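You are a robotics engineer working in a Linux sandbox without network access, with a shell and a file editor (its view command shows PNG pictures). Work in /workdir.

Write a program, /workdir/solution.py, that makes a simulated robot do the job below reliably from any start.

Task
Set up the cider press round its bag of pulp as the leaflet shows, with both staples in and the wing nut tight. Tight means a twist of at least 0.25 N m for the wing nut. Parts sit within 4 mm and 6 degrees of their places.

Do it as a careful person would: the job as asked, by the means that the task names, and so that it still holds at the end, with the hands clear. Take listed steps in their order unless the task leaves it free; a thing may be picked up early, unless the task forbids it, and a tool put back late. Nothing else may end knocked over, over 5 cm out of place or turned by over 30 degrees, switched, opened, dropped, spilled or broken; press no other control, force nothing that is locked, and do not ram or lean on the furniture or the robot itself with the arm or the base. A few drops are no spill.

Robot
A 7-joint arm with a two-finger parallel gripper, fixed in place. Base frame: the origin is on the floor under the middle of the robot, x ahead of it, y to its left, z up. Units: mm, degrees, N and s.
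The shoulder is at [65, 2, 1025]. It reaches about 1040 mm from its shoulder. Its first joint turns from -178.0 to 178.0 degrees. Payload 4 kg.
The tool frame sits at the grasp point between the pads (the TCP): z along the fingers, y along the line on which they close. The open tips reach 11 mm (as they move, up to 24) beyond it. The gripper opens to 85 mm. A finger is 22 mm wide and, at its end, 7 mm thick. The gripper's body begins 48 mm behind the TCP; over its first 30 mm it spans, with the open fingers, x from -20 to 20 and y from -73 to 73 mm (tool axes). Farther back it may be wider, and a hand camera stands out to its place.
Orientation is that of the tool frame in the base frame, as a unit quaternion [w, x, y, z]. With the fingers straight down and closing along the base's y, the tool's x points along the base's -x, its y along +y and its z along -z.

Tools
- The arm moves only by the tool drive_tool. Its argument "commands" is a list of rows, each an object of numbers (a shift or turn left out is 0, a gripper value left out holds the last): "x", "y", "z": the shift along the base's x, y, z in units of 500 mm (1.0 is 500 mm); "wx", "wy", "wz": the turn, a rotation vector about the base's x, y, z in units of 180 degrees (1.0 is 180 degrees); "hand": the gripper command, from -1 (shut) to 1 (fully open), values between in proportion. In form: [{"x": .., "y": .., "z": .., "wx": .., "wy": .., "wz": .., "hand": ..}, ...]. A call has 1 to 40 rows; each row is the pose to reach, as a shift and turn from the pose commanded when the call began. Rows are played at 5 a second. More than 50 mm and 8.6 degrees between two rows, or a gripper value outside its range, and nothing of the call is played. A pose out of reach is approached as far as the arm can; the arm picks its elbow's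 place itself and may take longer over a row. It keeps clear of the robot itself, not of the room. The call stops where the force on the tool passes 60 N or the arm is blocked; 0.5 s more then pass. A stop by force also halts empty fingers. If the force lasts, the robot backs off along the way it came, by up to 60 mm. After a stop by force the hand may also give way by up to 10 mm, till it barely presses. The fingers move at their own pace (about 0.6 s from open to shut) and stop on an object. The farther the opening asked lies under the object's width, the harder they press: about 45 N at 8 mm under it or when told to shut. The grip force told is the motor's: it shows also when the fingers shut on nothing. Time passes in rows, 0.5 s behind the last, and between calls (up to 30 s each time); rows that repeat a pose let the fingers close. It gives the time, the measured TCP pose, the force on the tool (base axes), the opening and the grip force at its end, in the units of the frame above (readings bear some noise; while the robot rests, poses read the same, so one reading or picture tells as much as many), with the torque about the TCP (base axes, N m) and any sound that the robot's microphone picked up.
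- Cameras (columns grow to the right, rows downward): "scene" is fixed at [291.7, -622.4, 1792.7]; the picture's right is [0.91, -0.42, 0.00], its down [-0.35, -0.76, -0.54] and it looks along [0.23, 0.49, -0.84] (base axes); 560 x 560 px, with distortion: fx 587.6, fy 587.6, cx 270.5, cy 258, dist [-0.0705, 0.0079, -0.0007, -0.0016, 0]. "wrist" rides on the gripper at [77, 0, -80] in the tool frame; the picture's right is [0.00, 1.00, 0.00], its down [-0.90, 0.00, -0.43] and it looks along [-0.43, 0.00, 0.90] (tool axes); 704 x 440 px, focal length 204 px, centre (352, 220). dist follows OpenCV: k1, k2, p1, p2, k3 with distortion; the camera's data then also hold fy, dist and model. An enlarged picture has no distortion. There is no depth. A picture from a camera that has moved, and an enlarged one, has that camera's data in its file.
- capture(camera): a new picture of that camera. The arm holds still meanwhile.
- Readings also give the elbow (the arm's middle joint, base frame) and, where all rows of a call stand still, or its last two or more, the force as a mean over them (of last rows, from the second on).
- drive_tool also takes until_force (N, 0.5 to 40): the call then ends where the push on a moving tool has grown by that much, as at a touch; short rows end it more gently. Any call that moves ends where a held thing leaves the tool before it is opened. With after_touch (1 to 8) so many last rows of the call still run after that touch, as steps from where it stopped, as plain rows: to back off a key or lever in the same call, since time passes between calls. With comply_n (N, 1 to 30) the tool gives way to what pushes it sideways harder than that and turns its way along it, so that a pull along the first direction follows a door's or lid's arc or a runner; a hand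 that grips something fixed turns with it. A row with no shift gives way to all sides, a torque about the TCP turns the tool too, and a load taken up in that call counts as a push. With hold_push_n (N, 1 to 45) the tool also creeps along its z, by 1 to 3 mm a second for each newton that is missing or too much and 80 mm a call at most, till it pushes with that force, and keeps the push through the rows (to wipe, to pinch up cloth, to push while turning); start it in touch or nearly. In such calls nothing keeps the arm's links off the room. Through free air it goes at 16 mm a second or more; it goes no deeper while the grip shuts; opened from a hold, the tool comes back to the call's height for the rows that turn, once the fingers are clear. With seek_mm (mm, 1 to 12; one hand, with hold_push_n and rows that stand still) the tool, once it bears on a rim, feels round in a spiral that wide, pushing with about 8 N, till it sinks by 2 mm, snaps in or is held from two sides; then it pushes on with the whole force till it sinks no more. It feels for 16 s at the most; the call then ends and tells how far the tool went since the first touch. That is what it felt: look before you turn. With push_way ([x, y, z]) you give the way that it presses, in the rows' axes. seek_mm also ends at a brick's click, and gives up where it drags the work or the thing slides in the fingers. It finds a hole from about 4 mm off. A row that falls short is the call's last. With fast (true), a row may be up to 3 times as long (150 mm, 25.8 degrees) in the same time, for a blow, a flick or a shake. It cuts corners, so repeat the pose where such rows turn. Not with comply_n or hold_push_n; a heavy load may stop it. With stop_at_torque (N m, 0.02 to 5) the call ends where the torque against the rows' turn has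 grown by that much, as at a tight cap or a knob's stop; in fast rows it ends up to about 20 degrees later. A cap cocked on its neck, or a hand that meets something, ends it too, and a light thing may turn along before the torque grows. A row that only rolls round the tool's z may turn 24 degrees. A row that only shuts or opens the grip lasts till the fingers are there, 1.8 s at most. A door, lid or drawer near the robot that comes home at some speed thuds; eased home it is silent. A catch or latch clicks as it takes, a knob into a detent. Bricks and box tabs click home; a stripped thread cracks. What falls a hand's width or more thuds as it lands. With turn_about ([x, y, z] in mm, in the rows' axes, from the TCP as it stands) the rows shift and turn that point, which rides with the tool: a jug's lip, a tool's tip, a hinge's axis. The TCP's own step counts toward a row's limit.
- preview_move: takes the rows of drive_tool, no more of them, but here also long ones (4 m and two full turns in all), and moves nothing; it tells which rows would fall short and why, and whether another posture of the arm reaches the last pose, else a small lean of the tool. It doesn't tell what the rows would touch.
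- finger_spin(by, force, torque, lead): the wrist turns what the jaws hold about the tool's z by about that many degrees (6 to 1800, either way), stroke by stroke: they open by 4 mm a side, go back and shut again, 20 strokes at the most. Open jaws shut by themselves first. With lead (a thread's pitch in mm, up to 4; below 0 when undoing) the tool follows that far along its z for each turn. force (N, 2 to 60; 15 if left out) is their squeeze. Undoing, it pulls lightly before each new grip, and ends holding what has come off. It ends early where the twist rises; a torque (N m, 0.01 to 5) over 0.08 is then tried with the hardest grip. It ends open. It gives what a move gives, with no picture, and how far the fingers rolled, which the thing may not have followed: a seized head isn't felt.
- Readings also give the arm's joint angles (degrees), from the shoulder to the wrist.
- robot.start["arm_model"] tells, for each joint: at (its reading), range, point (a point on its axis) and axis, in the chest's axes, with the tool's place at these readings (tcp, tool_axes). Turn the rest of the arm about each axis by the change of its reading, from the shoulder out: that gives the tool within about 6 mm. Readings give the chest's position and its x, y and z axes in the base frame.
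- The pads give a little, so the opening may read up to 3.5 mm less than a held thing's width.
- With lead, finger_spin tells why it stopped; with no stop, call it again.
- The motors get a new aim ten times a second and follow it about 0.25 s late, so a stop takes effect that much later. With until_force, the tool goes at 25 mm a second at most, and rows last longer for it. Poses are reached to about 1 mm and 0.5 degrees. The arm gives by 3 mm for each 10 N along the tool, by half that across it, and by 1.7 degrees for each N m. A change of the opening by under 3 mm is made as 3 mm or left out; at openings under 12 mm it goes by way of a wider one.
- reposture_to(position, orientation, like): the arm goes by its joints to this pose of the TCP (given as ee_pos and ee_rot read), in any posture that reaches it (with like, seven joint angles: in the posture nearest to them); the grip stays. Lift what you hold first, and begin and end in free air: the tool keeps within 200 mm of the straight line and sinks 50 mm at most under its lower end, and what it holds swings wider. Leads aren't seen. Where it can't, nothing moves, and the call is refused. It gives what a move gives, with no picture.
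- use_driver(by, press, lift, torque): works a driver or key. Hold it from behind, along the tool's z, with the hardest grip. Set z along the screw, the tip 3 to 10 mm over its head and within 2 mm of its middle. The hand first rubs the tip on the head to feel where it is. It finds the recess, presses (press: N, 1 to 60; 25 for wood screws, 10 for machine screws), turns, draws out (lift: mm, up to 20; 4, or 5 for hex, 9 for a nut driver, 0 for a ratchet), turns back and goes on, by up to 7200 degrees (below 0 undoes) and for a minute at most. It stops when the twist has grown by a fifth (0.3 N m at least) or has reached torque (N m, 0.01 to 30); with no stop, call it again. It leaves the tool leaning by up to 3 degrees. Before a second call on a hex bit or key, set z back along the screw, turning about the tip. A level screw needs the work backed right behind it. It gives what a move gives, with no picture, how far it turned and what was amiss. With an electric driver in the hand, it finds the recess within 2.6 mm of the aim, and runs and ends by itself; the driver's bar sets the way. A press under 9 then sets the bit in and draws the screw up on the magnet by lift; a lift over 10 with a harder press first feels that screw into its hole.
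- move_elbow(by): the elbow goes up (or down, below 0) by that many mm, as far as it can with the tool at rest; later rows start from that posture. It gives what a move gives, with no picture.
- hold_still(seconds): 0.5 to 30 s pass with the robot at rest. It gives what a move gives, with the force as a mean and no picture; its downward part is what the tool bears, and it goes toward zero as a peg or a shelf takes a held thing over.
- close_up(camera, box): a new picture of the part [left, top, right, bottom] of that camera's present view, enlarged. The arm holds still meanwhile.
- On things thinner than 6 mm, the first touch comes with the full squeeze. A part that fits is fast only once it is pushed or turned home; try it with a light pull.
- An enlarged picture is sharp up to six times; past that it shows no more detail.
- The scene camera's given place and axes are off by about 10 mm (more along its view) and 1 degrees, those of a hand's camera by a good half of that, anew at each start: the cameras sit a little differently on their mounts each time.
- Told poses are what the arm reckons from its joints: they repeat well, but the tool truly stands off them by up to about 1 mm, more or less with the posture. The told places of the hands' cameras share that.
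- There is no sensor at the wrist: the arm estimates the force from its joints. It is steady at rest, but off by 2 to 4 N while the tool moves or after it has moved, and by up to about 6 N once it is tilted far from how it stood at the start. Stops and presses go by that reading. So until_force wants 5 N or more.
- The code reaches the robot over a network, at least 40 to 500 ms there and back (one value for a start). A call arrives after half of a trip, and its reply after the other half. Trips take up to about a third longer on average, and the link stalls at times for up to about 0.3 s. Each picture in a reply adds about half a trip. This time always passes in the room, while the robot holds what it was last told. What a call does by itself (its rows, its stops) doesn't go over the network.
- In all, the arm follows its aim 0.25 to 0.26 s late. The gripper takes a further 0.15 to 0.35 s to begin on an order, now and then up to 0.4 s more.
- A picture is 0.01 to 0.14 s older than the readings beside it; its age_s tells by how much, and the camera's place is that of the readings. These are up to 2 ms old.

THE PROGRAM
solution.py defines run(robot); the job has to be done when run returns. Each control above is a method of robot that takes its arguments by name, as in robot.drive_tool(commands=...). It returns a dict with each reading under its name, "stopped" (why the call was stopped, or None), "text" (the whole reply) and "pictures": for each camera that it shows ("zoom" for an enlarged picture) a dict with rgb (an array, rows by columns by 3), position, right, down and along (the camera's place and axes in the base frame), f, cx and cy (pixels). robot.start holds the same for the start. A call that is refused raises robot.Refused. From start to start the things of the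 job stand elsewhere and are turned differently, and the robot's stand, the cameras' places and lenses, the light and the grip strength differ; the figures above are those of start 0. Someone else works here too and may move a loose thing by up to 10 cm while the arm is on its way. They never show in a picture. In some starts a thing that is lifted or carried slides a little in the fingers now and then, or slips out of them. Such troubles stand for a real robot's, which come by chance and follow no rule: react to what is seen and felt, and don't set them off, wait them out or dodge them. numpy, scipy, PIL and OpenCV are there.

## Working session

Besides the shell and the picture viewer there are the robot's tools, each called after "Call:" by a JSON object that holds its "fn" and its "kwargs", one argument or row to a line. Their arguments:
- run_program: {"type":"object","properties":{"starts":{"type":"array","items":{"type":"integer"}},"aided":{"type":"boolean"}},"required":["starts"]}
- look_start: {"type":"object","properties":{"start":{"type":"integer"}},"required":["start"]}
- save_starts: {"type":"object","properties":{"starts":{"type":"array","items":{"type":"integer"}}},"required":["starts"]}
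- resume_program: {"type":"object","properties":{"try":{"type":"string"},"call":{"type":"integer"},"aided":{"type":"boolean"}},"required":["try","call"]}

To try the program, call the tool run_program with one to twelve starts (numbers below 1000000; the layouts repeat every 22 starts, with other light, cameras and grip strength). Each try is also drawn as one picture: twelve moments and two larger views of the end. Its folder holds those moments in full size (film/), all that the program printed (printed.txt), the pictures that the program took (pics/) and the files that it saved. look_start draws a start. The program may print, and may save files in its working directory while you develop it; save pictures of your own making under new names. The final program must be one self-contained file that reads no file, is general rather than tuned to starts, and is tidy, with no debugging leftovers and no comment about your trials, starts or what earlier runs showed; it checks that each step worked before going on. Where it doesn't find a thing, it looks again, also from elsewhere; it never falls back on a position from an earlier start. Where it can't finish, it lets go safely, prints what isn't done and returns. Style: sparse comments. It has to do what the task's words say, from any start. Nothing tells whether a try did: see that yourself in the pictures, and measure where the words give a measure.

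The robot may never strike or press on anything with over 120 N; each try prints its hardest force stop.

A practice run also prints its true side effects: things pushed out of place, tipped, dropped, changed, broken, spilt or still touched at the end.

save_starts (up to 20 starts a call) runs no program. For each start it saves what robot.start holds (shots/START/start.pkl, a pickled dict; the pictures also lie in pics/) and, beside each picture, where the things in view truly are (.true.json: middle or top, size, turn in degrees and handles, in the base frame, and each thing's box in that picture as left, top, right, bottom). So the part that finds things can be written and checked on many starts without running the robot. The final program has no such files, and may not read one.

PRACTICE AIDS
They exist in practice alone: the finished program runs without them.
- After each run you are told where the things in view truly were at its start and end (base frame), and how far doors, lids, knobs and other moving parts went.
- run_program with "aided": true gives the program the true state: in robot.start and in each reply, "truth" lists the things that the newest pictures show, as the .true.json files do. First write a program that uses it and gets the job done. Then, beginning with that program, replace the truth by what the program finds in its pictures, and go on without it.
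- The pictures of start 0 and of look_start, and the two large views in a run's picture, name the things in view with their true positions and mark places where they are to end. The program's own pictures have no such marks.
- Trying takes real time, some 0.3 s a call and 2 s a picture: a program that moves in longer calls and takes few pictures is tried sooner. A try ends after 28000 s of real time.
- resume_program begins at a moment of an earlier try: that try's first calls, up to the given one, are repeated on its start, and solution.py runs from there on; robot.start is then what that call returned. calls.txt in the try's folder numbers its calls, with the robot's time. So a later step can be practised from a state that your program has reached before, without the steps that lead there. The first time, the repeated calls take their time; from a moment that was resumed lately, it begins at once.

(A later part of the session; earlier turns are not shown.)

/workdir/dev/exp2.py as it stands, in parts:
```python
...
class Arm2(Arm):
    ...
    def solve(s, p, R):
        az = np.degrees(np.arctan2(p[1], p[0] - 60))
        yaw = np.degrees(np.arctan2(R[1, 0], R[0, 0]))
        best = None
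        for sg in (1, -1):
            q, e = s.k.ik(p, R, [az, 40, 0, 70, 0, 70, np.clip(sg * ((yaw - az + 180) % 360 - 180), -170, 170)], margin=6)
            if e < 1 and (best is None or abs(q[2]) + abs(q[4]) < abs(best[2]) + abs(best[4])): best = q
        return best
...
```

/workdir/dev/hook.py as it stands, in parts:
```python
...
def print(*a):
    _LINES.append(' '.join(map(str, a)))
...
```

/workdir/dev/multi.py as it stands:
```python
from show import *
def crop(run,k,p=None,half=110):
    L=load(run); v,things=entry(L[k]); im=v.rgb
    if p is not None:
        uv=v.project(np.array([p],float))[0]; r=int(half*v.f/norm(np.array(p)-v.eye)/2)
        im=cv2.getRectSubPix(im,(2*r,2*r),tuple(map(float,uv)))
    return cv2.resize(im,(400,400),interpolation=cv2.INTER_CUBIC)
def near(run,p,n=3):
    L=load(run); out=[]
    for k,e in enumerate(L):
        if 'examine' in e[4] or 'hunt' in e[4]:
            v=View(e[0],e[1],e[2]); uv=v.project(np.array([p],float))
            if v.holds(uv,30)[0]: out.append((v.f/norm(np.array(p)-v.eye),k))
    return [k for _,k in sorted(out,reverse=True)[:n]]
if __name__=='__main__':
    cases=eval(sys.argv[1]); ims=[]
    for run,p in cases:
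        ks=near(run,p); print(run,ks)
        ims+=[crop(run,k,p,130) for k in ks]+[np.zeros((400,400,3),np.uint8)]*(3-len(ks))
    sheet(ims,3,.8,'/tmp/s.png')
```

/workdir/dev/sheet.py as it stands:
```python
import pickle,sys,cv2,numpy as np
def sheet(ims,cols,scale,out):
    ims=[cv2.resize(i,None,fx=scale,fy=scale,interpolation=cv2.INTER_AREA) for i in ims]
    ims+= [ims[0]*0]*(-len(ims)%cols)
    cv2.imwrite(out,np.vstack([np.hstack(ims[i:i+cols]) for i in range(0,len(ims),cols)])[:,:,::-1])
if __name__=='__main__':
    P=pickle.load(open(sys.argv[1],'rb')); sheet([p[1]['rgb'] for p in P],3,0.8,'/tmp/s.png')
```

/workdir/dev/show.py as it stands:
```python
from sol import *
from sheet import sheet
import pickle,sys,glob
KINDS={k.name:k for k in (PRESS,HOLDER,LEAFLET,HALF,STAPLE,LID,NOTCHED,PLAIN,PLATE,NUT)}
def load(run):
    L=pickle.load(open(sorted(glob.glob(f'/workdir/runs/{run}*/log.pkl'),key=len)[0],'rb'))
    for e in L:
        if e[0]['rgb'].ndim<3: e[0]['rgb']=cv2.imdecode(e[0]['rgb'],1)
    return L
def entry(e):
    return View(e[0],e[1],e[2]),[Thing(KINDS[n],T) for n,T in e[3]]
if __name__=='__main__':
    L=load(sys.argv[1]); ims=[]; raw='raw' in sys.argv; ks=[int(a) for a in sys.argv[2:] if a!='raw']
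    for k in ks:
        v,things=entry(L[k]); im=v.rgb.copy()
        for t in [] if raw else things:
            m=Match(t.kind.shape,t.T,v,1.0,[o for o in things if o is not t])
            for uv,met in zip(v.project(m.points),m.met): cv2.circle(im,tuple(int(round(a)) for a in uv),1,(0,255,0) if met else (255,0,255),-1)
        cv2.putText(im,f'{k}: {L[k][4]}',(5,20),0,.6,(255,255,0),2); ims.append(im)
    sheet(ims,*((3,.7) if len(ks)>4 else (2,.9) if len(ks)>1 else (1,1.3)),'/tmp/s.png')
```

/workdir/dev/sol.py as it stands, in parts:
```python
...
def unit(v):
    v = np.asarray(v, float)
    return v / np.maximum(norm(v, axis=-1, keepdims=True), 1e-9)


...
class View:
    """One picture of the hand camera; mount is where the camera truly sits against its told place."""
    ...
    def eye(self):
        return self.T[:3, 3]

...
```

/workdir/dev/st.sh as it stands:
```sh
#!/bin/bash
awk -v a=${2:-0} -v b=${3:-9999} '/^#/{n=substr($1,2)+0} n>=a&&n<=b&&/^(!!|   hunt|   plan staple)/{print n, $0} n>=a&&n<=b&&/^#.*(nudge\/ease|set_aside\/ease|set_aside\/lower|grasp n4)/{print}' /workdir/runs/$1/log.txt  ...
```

Call:
{"fn": "run_program", "kwargs": {
  "starts": [145,14,11,8,2,7]
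}}

```text
start 145: the program ran to its end; ended at 811 s after 324 calls; force stops 0; side effects: none; picture: runs/037_start145/film.png
truly, at the start (base frame, mm): basket half middle [707.0, -194.0, 791.0], turned -72.0 degrees; locking staple middle [497.0, -230.0, 772.0], turned -90.0 degrees; half lid middle [547.0, -342.0, 757.0], turned -77.0 degrees; notched block middle [532.0, 245.0, 753.0], turned 129.0 degrees; plain block middle [642.0, 280.0, 752.0], turned -95.0 degrees; basket half middle [705.0, 62.0, 791.0], turned 59.0 degrees; locking staple middle [497.0, 130.0, 772.0], turned -90.0 degrees; half lid middle [566.0, -499.0, 757.0], turned 167.0 degrees; notched block middle [538.0, 374.0, 753.0], turned -7.0 degrees; plain block middle [719.0, 214.0, 752.0], turned -46.0 degrees; pressure plate middle [743.0, -337.0, 751.0], turned -121.0 degrees; wing nut middle [798.0, -519.0, 758.0], turned 146.0 degrees
truly, at the end (base frame, mm): basket half middle [615.0, -90.0, 823.0], turned -90.0 degrees; locking staple middle [522.0, -288.0, 756.0], turned -90.0 degrees; half lid middle [547.0, -342.0, 757.0], turned -77.0 degrees; notched block middle [532.0, 245.0, 753.0], turned 129.0 degrees; plain block middle [642.0, 280.0, 752.0], turned -95.0 degrees; basket half middle [616.0, -9.0, 823.0], turned 90.0 degrees; locking staple middle [525.0, -50.0, 870.0], turned 89.0 degrees; half lid middle [566.0, -499.0, 757.0], turned 167.0 degrees; notched block middle [538.0, 374.0, 753.0], turned -7.0 degrees; plain block middle [719.0, 214.0, 752.0], turned -46.0 degrees; pressure plate middle [743.0, -337.0, 751.0], turned -121.0 degrees; wing nut middle [798.0, -519.0, 758.0], turned 146.0 degrees; leaflet middle [934.0, 147.0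, 873.0], turned -91.0 degrees
#70 staple left the fingers; #165 fingers did not close on the staple; #322 staple is out of reach; #324 Stopped: the staple is out of reach. Not fitted: [4 troubles]

start 14: the program ran to its end; ended at 663 s after 232 calls; force stops 0; side effects: none; picture: runs/037_start14/film.png
truly, at the start (base frame, mm): basket half middle [632.0, 485.0, 791.0], turned 26.0 degrees; locking staple middle [408.0, 224.0, 772.0], turned -45.0 degrees; half lid middle [542.0, 224.0, 757.0], turned -75.0 degrees; notched block middle [373.0, 597.0, 753.0], turned -115.0 degrees; plain block middle [90.0, 479.0, 752.0], turned 134.0 degrees; basket half middle [59.0, 698.0, 791.0], turned -152.0 degrees; locking staple middle [153.0, 479.0, 772.0], turned -45.0 degrees; half lid middle [590.0, 50.0, 757.0], turned -86.0 degrees; notched block middle [202.0, 808.0, 753.0], turned 156.0 degrees; plain block middle [214.0, 554.0, 752.0], turned -64.0 degrees; pressure plate middle [653.0, 290.0, 751.0], turned 136.0 degrees; wing nut middle [694.0, 148.0, 758.0], turned -15.0 degrees
truly, at the end (base frame, mm): basket half middle [393.0, 407.0, 823.0], turned -45.0 degrees; locking staple middle [300.0, 372.0, 870.0], turned 135.0 degrees; half lid middle [542.0, 224.0, 757.0], turned -75.0 degrees; notched block middle [373.0, 597.0, 753.0], turned -115.0 degrees; plain block middle [90.0, 479.0, 752.0], turned 134.0 degrees; basket half middle [335.0, 464.0, 823.0], turned 135.0 degrees; locking staple middle [146.0, 549.0, 744.0], turned -116.0 degrees; half lid middle [590.0, 50.0, 757.0], turned -86.0 degrees; notched block middle [202.0, 808.0, 753.0], turned 156.0 degrees; plain block middle [214.0, 554.0, 752.0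], turned -64.0 degrees; pressure plate middle [653.0, 290.0, 751.0], turned 136.0 degrees; wing nut middle [694.0, 148.0, 758.0], turned -15.0 degrees
#36 basket half left the fingers; #110 staple left the fingers; #229 staple is out of reach; #232 Stopped: the staple is out of reach. Not fitted: [4 troubles]

start 11: the program ran to its end; ended at 2241 s after 775 calls; force stops 0; side effects: cp staple1 on the floor; cp staple1 was dropped, not set down; picture: runs/037_start11/film.png
truly, at the start (base frame, mm): basket half middle [696.0, -223.0, 791.0], turned 168.0 degrees; locking staple middle [447.0, -130.0, 772.0], turned -90.0 degrees; half lid middle [715.0, -15.0, 757.0], turned 51.0 degrees; notched block middle [485.0, 270.0, 753.0], turned 87.0 degrees; plain block middle [704.0, 371.0, 752.0], turned -91.0 degrees; basket half middle [668.0, 220.0, 791.0], turned -118.0 degrees; locking staple middle [447.0, 230.0, 772.0], turned -90.0 degrees; half lid middle [517.0, -429.0, 757.0], turned 1.0 degrees; notched block middle [533.0, 491.0, 753.0], turned -105.0 degrees; plain block middle [638.0, 399.0, 752.0], turned -98.0 degrees; pressure plate middle [419.0, -247.0, 751.0], turned -95.0 degrees; wing nut middle [595.0, -442.0, 758.0], turned -85.0 degrees
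truly, at the end (base frame, mm): basket half middle [566.0, 9.0, 823.0], turned -90.0 degrees; locking staple middle [476.0, 51.0, 870.0], turned 90.0 degrees; half lid middle [715.0, -15.0, 757.0], turned 51.0 degrees; notched block middle [485.0, 270.0, 753.0], turned 87.0 degrees; plain block middle [704.0, 371.0, 752.0], turned -91.0 degrees; basket half middle [566.0, 91.0, 823.0], turned 90.0 degrees; locking staple middle [317.0, -56.0, 4.0], turned 130.0 degrees; half lid middle [517.0, -429.0, 757.0], turned 1.0 degrees; notched block middle [533.0, 491.0, 753.0], turned -105.0 degrees; plain block middle [638.0, 399.0, 752.0], turned -98.0 degrees; pressure plate middle [419.0, -247.0, 751.0], turned -95.0 degrees; wing nut middle [595.0, -442.0, 758.0], turned -85.0 degrees
#41 basket half did not go down into its place; #76 staple left the fingers; #139 staple left the fingers; #169 staple left the fingers; #304 staple is not where it was; #340 staple is not where it was; #772 staple is out of reach; #775 Stopped: the staple is out of reach. Not fitted: [10 troubles]

start 8: the program ran to its end; ended at 2183 s after 813 calls; force stops 0; side effects: none; picture: runs/037_start8/film.png
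truly, at the start (base frame, mm): basket half middle [639.0, -114.0, 791.0], turned -91.0 degrees; locking staple middle [447.0, -130.0, 772.0], turned -90.0 degrees; half lid middle [740.0, 99.0, 757.0], turned 60.0 degrees; notched block middle [464.0, 353.0, 753.0], turned -85.0 degrees; plain block middle [638.0, 420.0, 752.0], turned 147.0 degrees; basket half middle [416.0, 71.0, 791.0], turned 160.0 degrees; locking staple middle [447.0, 230.0, 772.0], turned -90.0 degrees; half lid middle [464.0, -367.0, 757.0], turned -99.0 degrees; notched block middle [569.0, 283.0, 753.0], turned -109.0 degrees; plain block middle [682.0, 234.0, 752.0], turned 170.0 degrees; pressure plate middle [509.0, -241.0, 751.0], turned 165.0 degrees; wing nut middle [744.0, -224.0, 758.0], turned -149.0 degrees
truly, at the end (base frame, mm): basket half middle [566.0, 9.0, 823.0], turned -90.0 degrees; locking staple middle [477.0, 49.0, 870.0], turned 87.0 degrees; half lid middle [740.0, 99.0, 757.0], turned 60.0 degrees; notched block middle [463.0, 361.0, 753.0], turned -84.0 degrees; plain block middle [638.0, 420.0, 752.0], turned 147.0 degrees; basket half middle [567.0, 90.0, 823.0], turned 90.0 degrees; locking staple middle [656.0, 50.0, 870.0], turned -92.0 degrees; half lid middle [464.0, -367.0, 757.0], turned -99.0 degrees; notched block middle [576.0, 295.0, 753.0], turned -107.0 degrees; plain block middle [682.0, 234.0, 752.0], turned 170.0 degrees; pressure plate middle [509.0, -241.0, 751.0], turned 165.0 degrees; wing nut middle [744.0, -224.0, 758.0], turned -149.0 degrees; leaflet middle [948.0, 183.0, 873.0], turned -94.0 degrees
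#70 staple left the fingers; #227 staple left the fingers; #490 staple is not where it was [3 troubles]

start 2: the program ran to its end; ended at 729 s after 265 calls; force stops 0; side effects: none; picture: runs/037_start2/film.png
truly, at the start (base frame, mm): basket half middle [712.0, -161.0, 791.0], turned 60.0 degrees; locking staple middle [497.0, -180.0, 772.0], turned -90.0 degrees; half lid middle [525.0, -517.0, 757.0], turned -69.0 degrees; notched block middle [551.0, 329.0, 753.0], turned -81.0 degrees; plain block middle [753.0, 412.0, 752.0], turned -90.0 degrees; basket half middle [757.0, 139.0, 791.0], turned 150.0 degrees; locking staple middle [497.0, 180.0, 772.0], turned -90.0 degrees; half lid middle [474.0, -317.0, 757.0], turned -168.0 degrees; notched block middle [584.0, 200.0, 753.0], turned -179.0 degrees; plain block middle [661.0, 351.0, 752.0], turned -98.0 degrees; pressure plate middle [574.0, -304.0, 751.0], turned -80.0 degrees; wing nut middle [901.0, -275.0, 758.0], turned -157.0 degrees
truly, at the end (base frame, mm): basket half middle [615.0, -41.0, 823.0], turned -90.0 degrees; locking staple middle [705.0, 0.0, 870.0], turned 91.0 degrees; half lid middle [525.0, -517.0, 757.0], turned -69.0 degrees; notched block middle [551.0, 329.0, 753.0], turned -81.0 degrees; plain block middle [753.0, 412.0, 752.0], turned -90.0 degrees; basket half middle [615.0, 40.0, 823.0], turned 90.0 degrees; locking staple middle [525.0, -1.0, 870.0], turned 91.0 degrees; half lid middle [474.0, -317.0, 757.0], turned -168.0 degrees; notched block middle [584.0, 200.0, 753.0], turned -179.0 degrees; plain block middle [661.0, 351.0, 752.0], turned -98.0 degrees; pressure plate middle [574.0, -304.0, 751.0], turned -80.0 degrees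; wing nut middle [901.0, -275.0, 758.0], turned -157.0 degrees; leaflet middle [975.0, 160.0, 873.0], turned -87.0 degrees
#48 fingers met something by the basket half; #88 staple left the fingers; #217 staple left the fingers [3 troubles]

start 7: the program ran to its end; ended at 3530 s after 1303 calls; force stops 0; side effects: cp staple1 on the floor; picture: runs/037_start7/film.png
truly, at the start (base frame, mm): basket half middle [719.0, -127.0, 791.0], turned 55.0 degrees; locking staple middle [397.0, -180.0, 772.0], turned -90.0 degrees; half lid middle [517.0, -232.0, 757.0], turned 77.0 degrees; notched block middle [401.0, 329.0, 753.0], turned -78.0 degrees; plain block middle [594.0, 305.0, 752.0], turned 179.0 degrees; basket half middle [585.0, 214.0, 791.0], turned 82.0 degrees; locking staple middle [397.0, 180.0, 772.0], turned -90.0 degrees; half lid middle [408.0, -385.0, 757.0], turned 112.0 degrees; notched block middle [453.0, 320.0, 753.0], turned -90.0 degrees; plain block middle [649.0, 414.0, 752.0], turned 51.0 degrees; pressure plate middle [550.0, -466.0, 751.0], turned 164.0 degrees; wing nut middle [630.0, -347.0, 758.0], turned 58.0 degrees
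truly, at the end (base frame, mm): basket half middle [516.0, -41.0, 823.0], turned -90.0 degrees; locking staple middle [425.0, -1.0, 870.0], turned -88.0 degrees; half lid middle [517.0, -232.0, 757.0], turned 77.0 degrees; notched block middle [401.0, 329.0, 753.0], turned -78.0 degrees; plain block middle [594.0, 305.0, 752.0], turned 179.0 degrees; basket half middle [515.0, 40.0, 823.0], turned 90.0 degrees; locking staple middle [287.0, 210.0, 4.0], turned 72.0 degrees; half lid middle [408.0, -385.0, 757.0], turned 112.0 degrees; notched block middle [453.0, 320.0, 753.0], turned -90.0 degrees; plain block middle [649.0, 414.0, 752.0], turned 51.0 degrees; pressure plate middle [550.0, -466.0, 751.0], turned 164.0 degrees; wing nut middle [630.0, -347.0, 758.0], turned 58.0 degrees
#69 staple left the fingers; #407 fingers did not close on the staple; #695 staple is not seen on the press; #1011 staple is not seen on the press; #1301 staple is lost; #1303 Stopped: the staple is lost. Not fitted: staple [6 troubles]
```

```bash
cd /workdir/dev; ./st.sh 037_start145 60 900 | cut -c1-170 | grep -v "hunt staple 0.[0-3]" | tail -22; echo;  ./st.sh 037_start14 100 900 | cut -c1-170 | grep -v "hunt staple 0.[0-3]" | tail -12; python3 multi.py "[('037_start145',(522,-288,756)),('037_start14',(146,549,744))]"
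```

```text
60 plan staple [497.6 -229.6 772.4] cost 1.08 (([0 , 0 , 29.3]), 26, ([-27.7, 494.1, 805.5, 0 , -0.1, -62.4]), ([-6.1, 468.1, 903.7, 0 , -0.1, -84 ])) 0.1s
#66 t140 take/grasp n4 p[497.4 -231.3 805.9] gap 8
70 !! INJECT staple at [-91 -62 213]
70 ! staple left the fingers
78 hunt staple 0.44 [393 -130 772] lie 0; 0.41 [427 -52 760] lie 2; 0.41 [427 3 760] lie 2 5s TRUE []
78 hunt staple 0.44 [428 -88 765] lie 2; 0.39 [575 2 887] lie 0; 0.37 [580 5 890] lie 3 15s TRUE []
115 hunt staple 0.43 [838 -58 769] lie 3; 0.42 [837 -58 769] lie 3; 0.38 [666 -134 763] lie 0 6s TRUE []
115 hunt staple 0.59 [843 -36 748] lie 1; 0.57 [829 -2 758] lie 2; 0.46 [858 -60 768] lie 3 17s TRUE []
140 plan staple [826.1 -5.7 764.1] cost 15.62 (([-17.6, 0 , 27.1]), 18, ([2 , 761 , 778.7, -41.5, -16.4, -100.4]), ([-29.5, 502 , 803.2, 46.6, 26.3, -60.5])) 2.7s
#147 t352 take/grasp n4 p[497.4 129.3 805.8] gap 8
158 plan staple [826.1 -5.7 764.1] cost 15.62 (([-17.6, 0 , 27.1]), 18, ([2 , 761 , 778.7, -41.5, -16.4, -100.4]), ([-29.5, 502 , 803.2, 46.6, 26.3, -60.5])) 2.9s
#165 t390 take/grasp n4 p[820.3 26.5 777.7] gap 0
165 ! fingers did not close on the staple
175 hunt staple 0.48 [864 -60 772] lie 3; 0.47 [865 -60 772] lie 3; 0.45 [702 -106 767] lie 0 14s TRUE []
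205 hunt staple 0.40 [515 118 776] lie 0; 0.37 [558 -24 893] lie 3; 0.36 [514 117 759] lie 2 6s TRUE []
205 hunt staple 0.40 [515 121 776] lie 0; 0.39 [576 41 762] lie 2; 0.39 [515 121 761] lie 2 16s TRUE []
236 hunt staple 0.56 [625 -39 962] lie 0; 0.46 [626 -38 941] lie 0; 0.45 [619 -45 979] lie 0 3s TRUE []
268 hunt staple 0.44 [616 35 890] lie 3; 0.41 [616 35 890] lie 3; 0.36 [660 34 893] lie 0 5s TRUE []
268 hunt staple 0.57 [658 279 763] lie 0; 0.45 [656 256 772] lie 3; 0.38 [655 250 762] lie 0 15s TRUE []
298 hunt staple 0.62 [856 288 746] lie 1; 0.49 [838 280 773] lie 2; 0.47 [844 284 759] lie 2 4s TRUE []
322 plan staple [574.8 308.1 744.5] cost 16.47 (([0 , 20.3, 27.2]), 50, ([28.3, 584.7, 764.8, 42.3, -22.8, 61.7]), ([16 , 475.9, 803.7, 11.7, 40.3, -16.1])) 0.4s
322 ! staple is out of reach

100 plan staple [407.9 224.5 771.4] cost 1.17 (([0 , 0 , 29.3]), 26, ([32.8, 414.1, 804.5, 0 , -0.1, -78 ]), ([57.1, 442.2, 902.8, 0.1, -0.1, 77.9])) 0.1s
#106 t278 take/grasp n4 p[153.4 479.4 805.2] gap 8.1
110 !! INJECT staple at [-91 56 213]
110 ! staple left the fingers
118 hunt staple 0.42 [168 531 765] lie 3; 0.40 [159 528 764] lie 0; 0.39 [134 462 766] lie 0 6s TRUE []
118 hunt staple 0.53 [129 466 785] lie 0; 0.52 [129 466 785] lie 0; 0.51 [152 544 763] lie 3 16s TRUE []
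186 hunt staple 0.48 [228 573 762] lie 2; 0.47 [240 544 767] lie 2; 0.44 [229 561 775] lie 3 16s TRUE []
213 plan staple [407.9 224.5 771.4] cost 1.17 (([0 , 0 , 29.3]), 26, ([32.8, 414.1, 804.5, 0 , -0.1, -78 ]), ([57.1, 442.2, 902.8, 0.1, -0.1, 77.9])) 0.1s
#219 t605 take/grasp n4 p[408.5 224.9 803.9] gap 8.1
229 plan staple [118 672.6 755.6] cost 25.20 (([-17.3, 0 , 12 ]), 26, ([85.2, 690.7, 772.9, 0 , 0 , 4.8]), ([84.5, 691.5, 770.4, 29.9, 2.9, 5.5])) 0.8s
229 ! staple is out of reach
037_start145 [28, 27, 44]
037_start14 [49, 47, 48]
```

View /tmp/s.png

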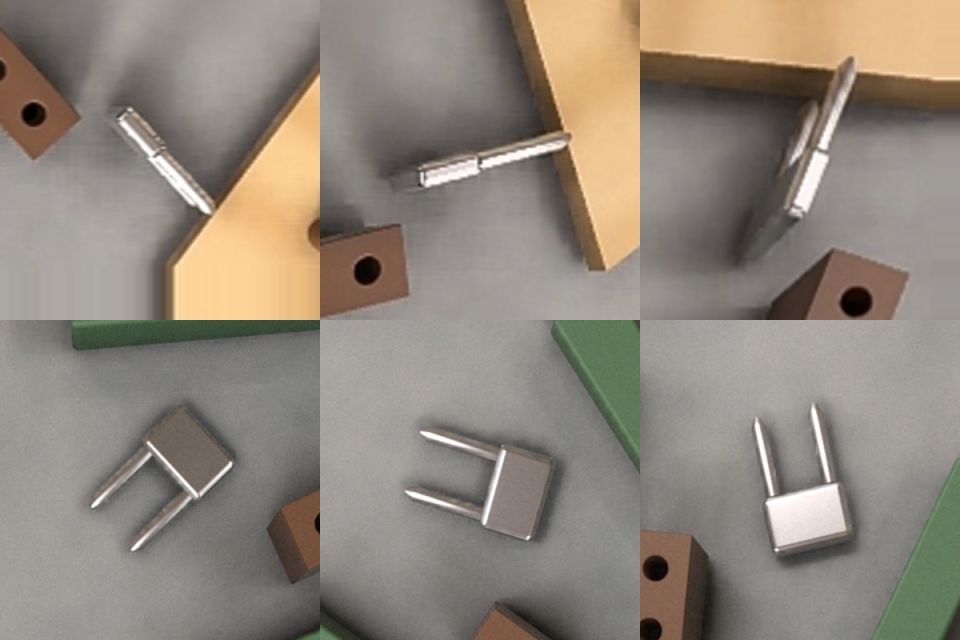

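```bash
cd /workdir/dev; grep -E "^#1(1[89]|2[0-9]|3[0-9]) |fit staple" ../runs/037_start14/log.txt | awk '/^#/{n=substr($1,2)+0} n>=118&&n<=215' | cut -c1-150 | head -40; python3 multi.py "[('037_start145',(826,-5,760)),('037_start145',(856,288,746)),('037_start14',(228,573,762)),('037_start14',(129,466,785))]"; sed -n 60,88p ../src/c_see.py
```

```text
#118 pic40 ance/find_lost/hunt/look_round/look_down
   fit staple 0.38 moved [-2.6 -2.9 -0.2] [-1.9 -1.5 -4.4] at [297.6 368.5 869.5] yaw 130.6 tilt 2.3
   fit staple 0.45 moved [ 3.6 -2.5  0.4] [1.2 1.5 4.3] at [431.1 496.1 870.3] yaw 139.2 tilt 1.9
   fit staple 0.28 moved [-5.8 -2.4 -0.6] [-1.9  2.4 -3.8] at [147.3 476.  771.2] yaw 131.0 tilt 3.0
#119 t331 xamine/look_round/look_down/travel/go/go n16  p[ 119.4  397.5 1096.9] F[-0.6  0.5 -2.1] M[-0.08, -0.08, -0.2] gap 26.0 gf 0.0 q[ 68   9 -16 
#120 pic41 d_lost/hunt/examine/look_round/look_down
#121 t334 xamine/look_round/look_down/travel/go/go n14  p[ 258.9  396.7 1068.6] F[-1.4 -1.1  0.1] M[-0.07, -0.18, -0.3] gap 26.0 gf 0.0 q[ 36  23 -20 
#122 pic42 d_lost/hunt/examine/look_round/look_down
#123 t342 xamine/look_round/look_down/travel/go/go n22  p[ -14.1  437.2 1068.8] F[-0.2  1.2  1.5] M[-0.17, 0.06, -0.31] gap 26.0 gf 0.0 q[  89   26  -
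#124 pic43 d_lost/hunt/examine/look_round/look_down
   fit staple 0.47 moved [-1.8 -0.7 -5.4] [ 1.2 -1.1 -0.5] at [127.6 465.8 779.4] yaw 135.4 tilt 14.4
#125 t343 amine/look_round/look_down/travel/unwind n0 {'by': 250} p[ -14.1  437.1 1068.9] F[0.  1.4 1.7] M[-0.19, 0.1, -0.32] gap 26.0 gf 0.1 q[  89  
#126 t346 xamine/look_round/look_down/travel/go/go n14  p[ 139.9  470.3 1073.8] F[-1.  -0.7  0.2] M[-0.03, -0.2, -0.22] gap 26.0 gf 0.1 q[ 45  27 -57 
#127 pic44 d_lost/hunt/examine/look_round/look_down
#128 t348 amine/look_round/look_down/travel/unwind n0 {'by': 250} p[ 139.9  470.4 1074. ] F[ 0.2 -1.8 -0.4] M[0.26, -0.05, -0.19] gap 26.0 gf 0.0 q[ 5
#129 t352 xamine/look_round/look_down/travel/go/go n14  p[ 279.9  466.6 1045.9] F[-0.6  1.   0.1] M[-0.36, -0.03, -0.14] gap 26.0 gf 0.0 q[ 27  39 -52
#130 pic45 d_lost/hunt/examine/look_round/look_down
#131 t354 amine/look_round/look_down/travel/unwind n0 {'by': 250} p[ 279.8  466.5 1046. ] F[-0.3 -0.1 -0.8] M[-0.07, -0.14, -0.21] gap 26.0 gf 0.1 q[ 
#132 t360 xamine/look_round/look_down/travel/go/go n22  p[   7.2  513.3 1046.5] F[ 0.4  1.1 -1.3] M[-0.19, 0.02, -0.37] gap 26.0 gf 0.1 q[ 98  32 -19 
#133 pic46 d_lost/hunt/examine/look_round/look_down
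   fit staple 0.45 moved [1.8 0.  5.1] [-1.2  1.   1. ] at [154.3 543.8 768.1] yaw -114.6 tilt 153.3
   fit staple 0.43 moved [-7.9  5.8 -0. ] [-0.  -0.  -4.7] at [146.3 549.6 765.4] yaw -121.3 tilt 180.0
#134 t364 xamine/look_round/look_down/travel/go/go n14  p[ 137.   470.8 1064.5] F[-1.7  1.2 -1.2] M[-0.29, -0.26, -0.26] gap 26.0 gf 0.1 q[ 56  22 -36
#135 pic47 d_lost/hunt/examine/look_round/look_down
#136 t366 amine/look_round/look_down/travel/unwind n0 {'by': 250} p[ 136.9  470.8 1064.5] F[-0.7  0.  -1. ] M[-0.12, -0.17, -0.21] gap 26.0 gf 0.0 q[ 
#137 t370 xamine/look_round/look_down/travel/go/go n14  p[ 276.9  467.8 1036.3] F[ 1.5 -2.3  0.1] M[0.21, 0.15, -0.22] gap 26.0 gf 0.1 q[ 33  35 -38  
#138 pic48 d_lost/hunt/examine/look_round/look_down
#139 t372 amine/look_round/look_down/travel/unwind n0 {'by': 250} p[ 276.7  467.8 1036.4] F[ 0.9 -0.1 -0.2] M[-0.04, 0.15, -0.11] gap 26.0 gf 0.1 q[ 4
   fit staple 0.54 moved [-3.9  2.5 -0.9] [-2.9 -0.8 -0.3] at [145.3 546.7 752.6] yaw -116.5 tilt 91.6
   fit staple 0.38 moved [-5.9 -6.5 -0. ] [ 0.  -0.  -2.7] at [139.3 540.3 755.6] yaw 60.2 tilt 90.0
   fit staple 0.47 moved [-1.   2.9 -8.2] [ 0.5  2.7 -0.5] at [430.2 499.  862. ] yaw 138.6 tilt 4.5
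   fit staple 0.28 moved [1.8 0.9 0.1] [-0.2  0.4  5.4] at [302.  372.2 869.7] yaw 140.3 tilt 0.4
   fit staple 0.35 moved [ 2.6 -3.4 -1. ] [-0.7 -0.2 -4.7] at [430.1 495.2 868.9] yaw 130.3 tilt 0.7
   fit staple 0.46 moved [ 1.1 -4.6 -3.7] [-3.  -1.8  2.3] at [440.9 375.3 755.2] yaw -160.4 tilt 59.8
   fit staple 0.00 moved [0. 0. 0.] [0. 0. 0.] at [439.8 379.9 755.6] yaw -130.2 tilt 90.0
   fit staple 0.55 moved [-3.4  4.1  2.6] [-0.  -0.   0.2] at [397.3 361.7 798.9] yaw -144.5 tilt 159.1
   fit staple 0.34 moved [3.1 8.  0. ] [-0.  0.  7.] at [403.8 365.6 765.4] yaw -137.1 tilt 180.0
   fit staple 0.50 moved [  2.   -0.2 -11.4] [-0.1  6.5  1.7] at [429.5 498.4 858.5] yaw 136.4 tilt 6.5
   fit staple 0.34 moved [-4.  -3.4  5.4] [ 0.2 -0.6  0.6] at [410.3 512.8 892.5] yaw -63.7 tilt 132.2
   fit staple 0.47 moved [1.2 0.4 0. ] [ 0.  0. -7.] at [415.6 516.6 765.4] yaw -82.5 tilt 180.0
037_start145 [47, 45, 46]
037_start145 [128, 129, 127]
037_start14 [48, 45, 71]
037_start14 [49, 48, 46]

    def open_area(self, things):
        """Mask of the pixels that neither the fingers nor these things cover."""
        mask = np.ones(self.size[::-1], np.uint8)
        for shape, T in [(hand_shape(self.gap, False), self.tool)] + [(t.kind.shape, t.T) for t in things]:
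            for solid in shape.solids:
                uv = np.clip(self.project(apply(T, solid.reshape(-1, 3))), -20000, 20000)
                cv2.fillConvexPoly(mask, cv2.convexHull(uv.round().astype(np.int32)), 0)
        return cv2.erode(mask, np.ones((5, 5), np.uint8))

    def colours(self):
        """How much each pixel looks like each material, judged against the grey of the table."""
        log = np.log(cv2.GaussianBlur(self.rgb.astype(np.float32), (0, 0), 0.7) + 10)
        a, b, light = log[..., 0] - log[..., 1], log[..., 1] - log[..., 2], log.mean(2)
        grey = (self.open_area([]) > 0) & (abs(a) < 0.3) & (b > -0.2) & (b < 0.35) & (light > 3.9)
        for _ in range(2):
            ref = [np.median(c[grey]) if grey.any() else 0 for c in (a, b, light)]
            grey &= (abs(a - ref[0]) < 0.07) & (abs(b - ref[1]) < 0.1)
        a, b, light = a - ref[0], b - ref[1], light - ref[2]
        plain = ramp(abs(a), 0.18, 0.1) * ramp(abs(b), 0.22, 0.14)
        return {'red': ramp(a - 0.5 * np.maximum(b, 0), 0.34, 0.5),
                'wood': ramp(a + 0.1 * (self.rgb[..., 0] > 235), 0.0, 0.08) * ramp(b, 0.1, 0.2) * ramp(a - b, 0.3, 0.18),
                'green': ramp(a, -0.08, -0.18),
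                'steel': 0.55 + 0.45 * ramp(abs(a), 0.25, 0.15) * ramp(abs(b), 0.3, 0.18),
                'dark': ramp(light, -0.3, -0.55) * plain,
                'brown': ramp(a, 0.08, 0.16) * ramp(a, 0.52, 0.42) * ramp(light, -0.1, -0.3) * ramp(b - a, 0.06, -0.02),
                'white': ramp(light, 0.1, 0.25) * plain}
```

View /tmp/s.png

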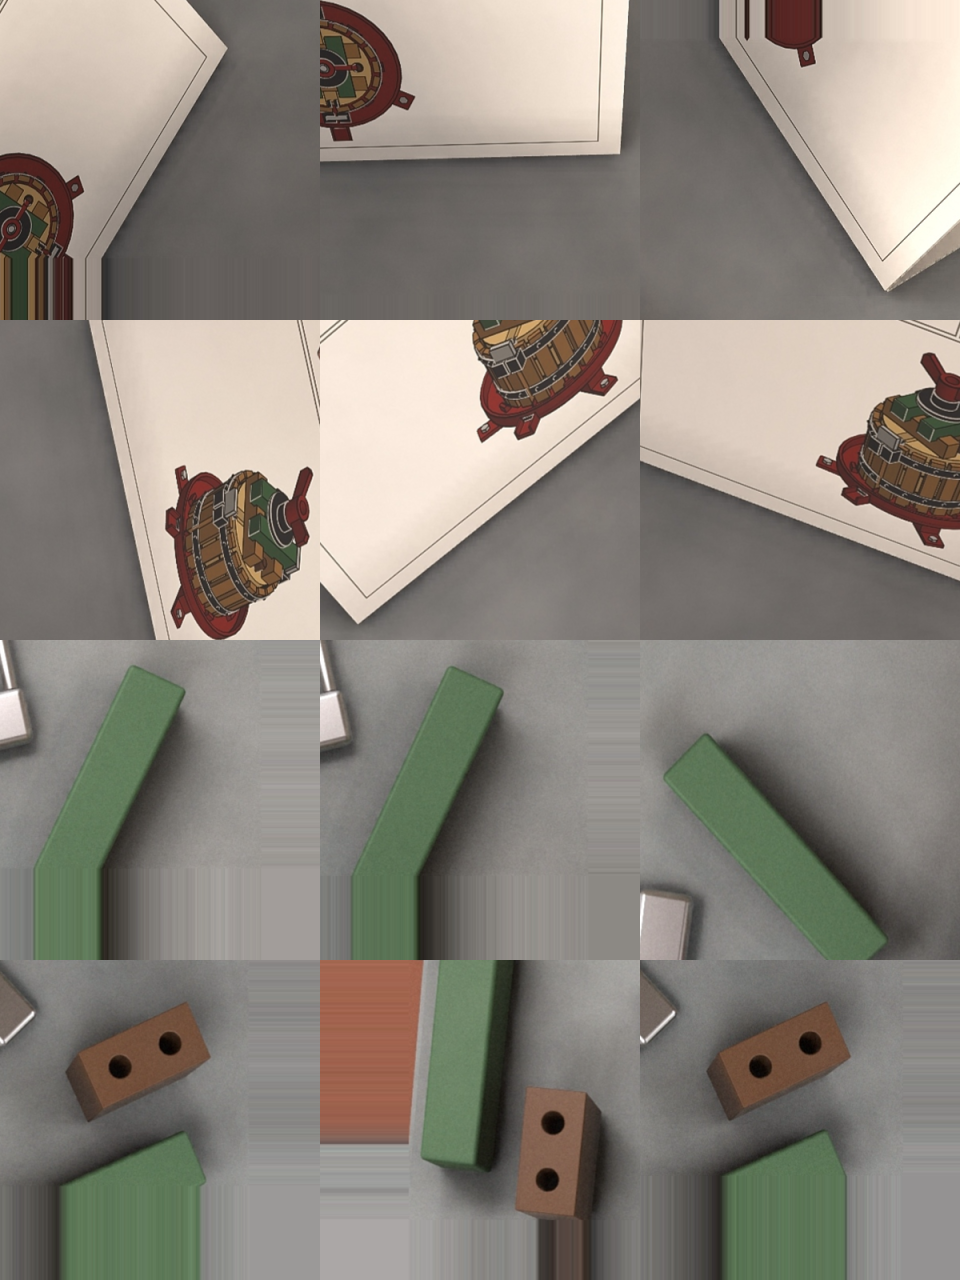

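```bash
cd /workdir; sed -n 1,60p src/c_see.py; sed -n 88,148p src/c_see.py; sed -n 172,190p src/d_arm.py; ls -d runs/03[3-7]*; du -sh runs; df -h /workdir | tail -1
```

```text
# ---------------------------------------------------------------- seeing

# How a fit may move a thing (three shifts, three turns): the spans it searches, then the spreads it allows.
ON_TABLE = (8, 8, 0, 0, 0, 7), (10, 10, 0.05, 0.02, 0.02, 10)
UNCALIBRATED = (7, 7, 14, 0, 0, 0), (10, 10, 10, 0.7, 0.7, 10)
IN_HAND = (5, 0, 5, 0, 8, 0), (4, 0.6, 4, 2, 8, 2)
UNMOVED = (0, 0, 0, 0, 0, 0), (1, 0.6, 0.6, 0.7, 0.7, 1.2)
END_ON = (0, 0, 4, 0, 0, 0), (0.15, 0.4, 3, 0.5, 0.3, 0.5)
ON_PRESS = (4, 4, 0, 0, 0, 5), (4, 4, 2, 2, 2, 5)
ON_SPINDLE = (0, 0, 9, 0, 0, 16), (1, 1, 5, 1, 1, 8)
MEASURED = (3, 3, 0, 0, 0, 3), (2, 2, 0.4, 0.6, 0.6, 2)
ASKEW = (4, 4, 6, 0, 0, 0), (4, 4, 4, 5, 5, 5)
FOUND = 0.42


def ramp(x, zero, one):
    return np.clip((x - zero) / (one - zero), 0, 1)


class View:
    """One picture of the hand camera; mount is where the camera truly sits against its told place."""

    def __init__(self, picture, gap, mount):
        self.rgb = picture['rgb']
        self.size = np.array(self.rgb.shape[1::-1])
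        self.f, self.centre = picture['f'], np.array([picture['cx'], picture['cy']]) - 0.5
        axes = np.array([picture['right'], picture['down'], picture['along']]).T
        self.told = frame(Rotation.from_matrix(axes).as_matrix(), picture['position'])
        self.tool, self.gap = self.told @ inv(CAMERA), round(gap * 2) / 2
        self.T = self.told @ mount
        self.tone = cv2.GaussianBlur(np.log(self.rgb.astype(np.float32) + 25), (0, 0), 0.8)

    @property
    def eye(self):
        return self.T[:3, 3]

    def project(self, points):
        q = (points - self.eye) @ self.T[:3, :3]
        return self.centre + self.f * q[..., :2] / np.maximum(q[..., 2:], 1)

    def holds(self, uv, margin=3):
        return ((uv > margin) & (uv < self.size - 1 - margin)).all(-1)

    def shows(self, thing, others=None):
        """Whether some of the thing is in the picture; given others, whether most of it is, unhidden."""
        points = apply(thing.T, thing.kind.shape.corners)
        inside = self.holds(self.project(points))
        return inside.mean() > 0.25 if others is None else (inside & ~self.blocked(points, others)).mean() > 0.7

    def blocked(self, points, things):
        hidden = np.zeros(len(points), bool)
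        for shape, T in [(hand_shape(self.gap, False), self.tool)] + [(t.kind.shape, t.T) for t in things]:
            rays, reach = points - self.eye, apply(T, shape.middle) - self.eye
            nearest = rays * np.clip(rays @ reach / (rays * rays).sum(1), 0, 1)[:, None]
            near = ~hidden & (norm(nearest - reach, axis=1) < shape.radius)
            if near.any():
                hidden[near] = shape.hides(apply(inv(T), points[near]), apply(inv(T), self.eye), 0.5)
        return hidden


    def slopes(self, uv, across, steps):
        """The picture's contrast at these steps (px) across a line through each point."""
        steps = np.r_[steps[0] - 1, steps, steps[-1] + 1]
        strip = 0
        for side in (-1.5, 0, 1.5):
            xy = (uv + side * across[:, ::-1] * [1, -1])[:, None] + steps[None, :, None] * across[:, None]
            strip = strip + cv2.remap(self.tone, xy.astype(np.float32), None, cv2.INTER_LINEAR,
                                      borderMode=cv2.BORDER_REPLICATE) / 3
        return norm(strip[:, 2:] - strip[:, :-2], axis=2)


class Match:
    """The edges of a shape at a pose, each paired with the best edge within reach (mm) in a view."""

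    def __init__(self, shape, T, view, reach, others=None):
        rows = shape.visible_edges(apply(inv(T), view.eye))
        points, along = apply(T, rows[:, 0]), rows[:, 1] @ T[:3, :3].T
        keep = view.holds(view.project(points))
        if others is not None:
            keep[keep] = ~view.blocked(points[keep], others)
        rays = unit(points - view.eye)
        keep &= norm(np.cross(rays, along), axis=1) > 0.3
        self.points, self.count = points[keep], int(keep.sum())
        self.way = unit(np.cross(rays[keep], along[keep]))
        self.miss = self.weight = self.met = np.zeros(0)
        if not self.count:
            return
        uv = view.project(self.points)
        line = view.project(self.points + 0.2 * along[keep]) - uv
        across = unit(line[:, ::-1] * [1, -1])
        self.slant = np.arctan2(across[:, 1], across[:, 0])
        self.scale = ((view.project(self.points + 0.2 * self.way) - uv) * across).sum(1) / 0.2
        pixels = max(2.0, reach * np.median(abs(self.scale)))
        steps = np.arange(-int(pixels) - 1, int(pixels) + 2)
        slope = view.slopes(uv, across, steps)
        self.peaks = slope[:, 1:-1] * (slope[:, 1:-1] >= slope[:, :-2]) * (slope[:, 1:-1] >= slope[:, 2:])
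        best = (np.sqrt(self.peaks) * np.exp(-0.7 * (steps[1:-1] / pixels) ** 2)).argmax(1)
        before, at, after = (slope[np.arange(self.count), best + k] for k in range(3))
        offset = steps[1:-1][best] + np.clip(0.5 * (before - after) / np.minimum(before - 2 * at + after, -1e-6), -0.5, 0.5)
        strength = self.peaks[np.arange(self.count), best]
        self.miss = offset / self.scale
        self.met = (strength > 0.05) & ((abs(offset) < 1.0) | (abs(self.miss) < 0.6))
        self.weight = (ramp(strength, 0.02, 0.15) / (1 + (offset / max(0.7, 0.35 * pixels)) ** 2) ** 2
                       * min(1, 150 / self.count) / (0.3 ** 2 + (0.5 / self.scale) ** 2))

    def jacobian(self, about, axes):
        return np.c_[self.way @ axes, np.radians(np.cross(self.points - about, self.way) @ axes)]


def nudged(T, step, about, axes):
    return shifted(turned(T, axes @ step[3:], about), axes @ step[:3])


def sweep(thing, views, others, spans, axes):
    """Of a grid of shifts and turns within these spans, takes the one that lays most edges on edges."""
    grid = np.array(list(itertools.product(*[np.linspace(-s, s, 15) if s else [0] for s in spans])))
    reach = norm(spans[:3]) + np.radians(norm(spans[3:])) * thing.kind.shape.radius
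    score = -1e-3 * norm(grid, axis=1)
    for m in (Match(thing.kind.shape, thing.T, view, reach, others) for view in views):
        if m.count:
        return np.mean(readings, axis=0)

    def look(self, mount, points=None):
        """A view of the hand camera, enlarged to hold these points."""
        if points is None:
            picture = self.robot.capture(camera='wrist')['pictures']['wrist']
        else:
            native = self.robot.start['pictures']['wrist']
            size = np.array(native['rgb'].shape[1::-1])
            q = apply(inv(self.T @ CAMERA @ mount), points)
            uv = np.clip([native['cx'], native['cy']] + native['f'] * q[:, :2] / np.maximum(q[:, 2:], 1), 0, size)
            half = size / 2 * np.clip(((uv.max(0) - uv.min(0)) / size).max(), 0.17, 0.99)
            middle = np.clip((uv.max(0) + uv.min(0)) / 2, half, size - half)
            corners = np.r_[middle - half, middle + half].round().astype(int).tolist()
            picture = self.robot.close_up(camera='wrist', box=corners)['pictures']['zoom']
        view = View(picture, self.gap, mount)
        self.bias += 0.3 * (view.tool - self.T)[:3, 3]
        self.T = view.tool
        return view
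runs/033_start132
runs/033_start133
runs/033_start134
runs/033_start135
runs/033_start136
runs/033_start137
runs/033_start138
runs/033_start139
runs/033_start140
runs/033_start141
runs/033_start142
runs/034_start143
runs/034_start144
runs/034_start145
runs/034_start146
runs/034_start147
runs/034_start148
runs/034_start149
runs/034_start150
runs/034_start151
runs/034_start152
runs/034_start153
runs/035_start1
runs/035_start14
runs/035_start145
runs/035_start19
runs/035_start21
runs/035_start3
runs/036_start11
runs/036_start14
runs/036_start145
runs/036_start21
runs/036_start5
runs/036_start8
runs/037_start11
runs/037_start14
runs/037_start145
runs/037_start2
runs/037_start7
runs/037_start8
8.1G	runs
/dev/vda        252G  9.7G   72G  12% /
```

```bash
cd /workdir/dev; cat > mkds.py <<'EOF'
from show import *
import re
out=[]
for run in sys.argv[1:]:
    L=load(run); k=0
    while k<len(L)-2:
        if all('examine' in L[i][4] for i in (k,k+1,k+2)):
            A=np.zeros((3,3)); b=np.zeros(3)
            for i in (k,k+1,k+2):
                v=View(L[i][0],L[i][1],L[i][2]); d=unit(v.T[:3,:3]@np.r_[(v.size/2-v.centre)/v.f,1]); M=np.eye(3)-np.outer(d,d); A+=M; b+=M@v.eye
            out.append((run,k,int(L[k][4].split()[0]),np.linalg.solve(A,b),[(dict(L[i][0],rgb=cv2.imencode('.jpg',L[i][0]['rgb'],[1,98])[1]),L[i][1],L[i][2]) for i in (k,k+1,k+2)],L[k+2][3])); k+=3
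        else: k+=1
    del L
pickle.dump(out,open('/tmp/ex.pkl','wb')); print(len(out), collections.Counter(o[0] for o in out))
EOF
python3 mkds.py 035_start1/ 035_start14/ 035_start145 035_start19 035_start21 035_start3 036_start11 036_start14/ 036_start145 036_start21 036_start5 036_start8 037_start11 037_start14/ 037_start145 037_start2 037_start7 037_start8 2>&1 | tail -3; grep -n "def load" -A4 show.py
```

```text
    L=pickle.load(open(sorted(glob.glob(f'/workdir/runs/{run}*/log.pkl'),key=len)[0],'rb'))
                       ~~~~~~~~~~~~~~~~~~~~~~~~~~~~~~~~~~~~~~~~~~~~~~~~~~~~~~~~~~^^^
IndexError: list index out of range
5:def load(run):
6-    L=pickle.load(open(sorted(glob.glob(f'/workdir/runs/{run}*/log.pkl'),key=len)[0],'rb'))
7-    for e in L:
8-        if e[0]['rgb'].ndim<3: e[0]['rgb']=cv2.imdecode(e[0]['rgb'],1)
9-    return L
```

```bash
cd /workdir/dev; R="035_start1 035_start14 035_start145 035_start19 035_start21 035_start3 036_start11 036_start14 036_start145 036_start21 036_start5 036_start8 037_start11 037_start14 037_start145 037_start2 037_start7 037_start8"; python3 mkds.py $R 2>&1 | tail -3; for r in $R; do echo -n "$r: "; awk '/^#/{n=substr($1,2)+0} /staple left the fingers/{printf "L%d ", n} /take\/grasp n4/&&n>60{ if (match($0,/p\[[^]]*\]/)) {p=substr($0,RSTART+1,RLENGTH-1); match($0,/gap [0-9.]*/); g=substr($0,RSTART+4,RLENGTH-4); gsub(/\.[0-9]?/,"",p); gsub(/ +/," ",p); if (g+0>5 && g+0<56) printf "G%d%s%d ", n,p,g}}' ../runs/$r/log.txt; echo; done
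```

```text
740 Counter({'037_start7': 136, '037_start11': 78, '037_start8': 77, '036_start11': 76, '035_start14': 74, '036_start21': 62, '036_start14': 55, '036_start145': 28, '037_start145': 28, '036_start8': 25, '035_start21': 24, '035_start1': 16, '037_start14': 13, '037_start2': 12, '035_start19': 11, '035_start145': 10, '036_start5': 8, '035_start3': 7})
035_start1: G66[396 229 806]8 L69 G193[ 397 -132 806]8 G211[430 275 769]32 L214 G256[452 256 766]32 G282[501 286 766]32 G298[ 397 -132 805]8 
035_start14: G66[153 479 805]8 L69 G499[408 224 807 ]31 
035_start145: G66[ 497 -230 806]8 L70 G142[497 129 805]8 
035_start19: G66[ 397 -230 804]8 L70 G94[397 132 805]8 G111[ 365 -168 766]32 G127[ 397 -229 805]8 L130 G217[ 560 -377 767 ]32 G243[ 632 -284 769]32 G258[397 129 805 ]8 
035_start21: G72[634 226 856]8 G88[447 280 805]7 L89 G109[447 280 805]7 L112 
035_start3: G66[446 179 805]8 L69 G93[ 447 -180 806]8 G111[416 -48 767]32 G139[ 599 -234 765]32 L142 G181[ 508 -183 764]52 G207[ 600 -236 765]32 G222[447 179 805]8 
036_start11: G67[447 229 803]8 L70 G91[ 447 -129 804]8 L92 G115[ 447 -128 804]8 G132[417 165 765]32 L133 G158[417 162 765]32 L161 
036_start14: G66[152 478 805]8 L69 
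036_start145: G66[ 497 -231 805]8 L70 G291[498 129 806]8 
036_start21: G66[447 280 805]7 L69 G291[447 -79 806]7 G308[408 174 784]27 L311 
036_start5: G68[ 447 -281 805]8 L71 
036_start8: G66[447 229 803]8 L69 G296[ 447 -130 804]8 
037_start11: G73[448 230 804]8 L76 G120[ 448 -129 804]8 G138[415 122 765]32 L139 G165[423 128 765]32 L169 
037_start14: G75[-61 554 794]10 G89[148 692 857 ]8 G106[153 479 805]8 L110 G219[408 224 803]8 
037_start145: G66[ 497 -231 805]8 L70 G147[497 129 805]8 
037_start2: G69[ 752 -134 858]8 G85[ 497 -179 805]8 L88 G172[497 180 805]8 G189[ 543 -234 766]32 G214[ 675 -270 764]32 L217 G239[ 690 -207 764]32 G254[496 180 806 ]8 
037_start7: G66[398 182 805]8 L69 G391[ 395 -183 806]8 G407[733 87 767]17 
037_start8: G67[447 229 804]8 L70 G205[ 446 -129 804]8 G223[469 269 782 ]52 L227 G733[554 250 789]28 G760[ 607 -140 766]32 G786[ 615 -178 764]32 G801[ 446 -130 805 ]8 
```

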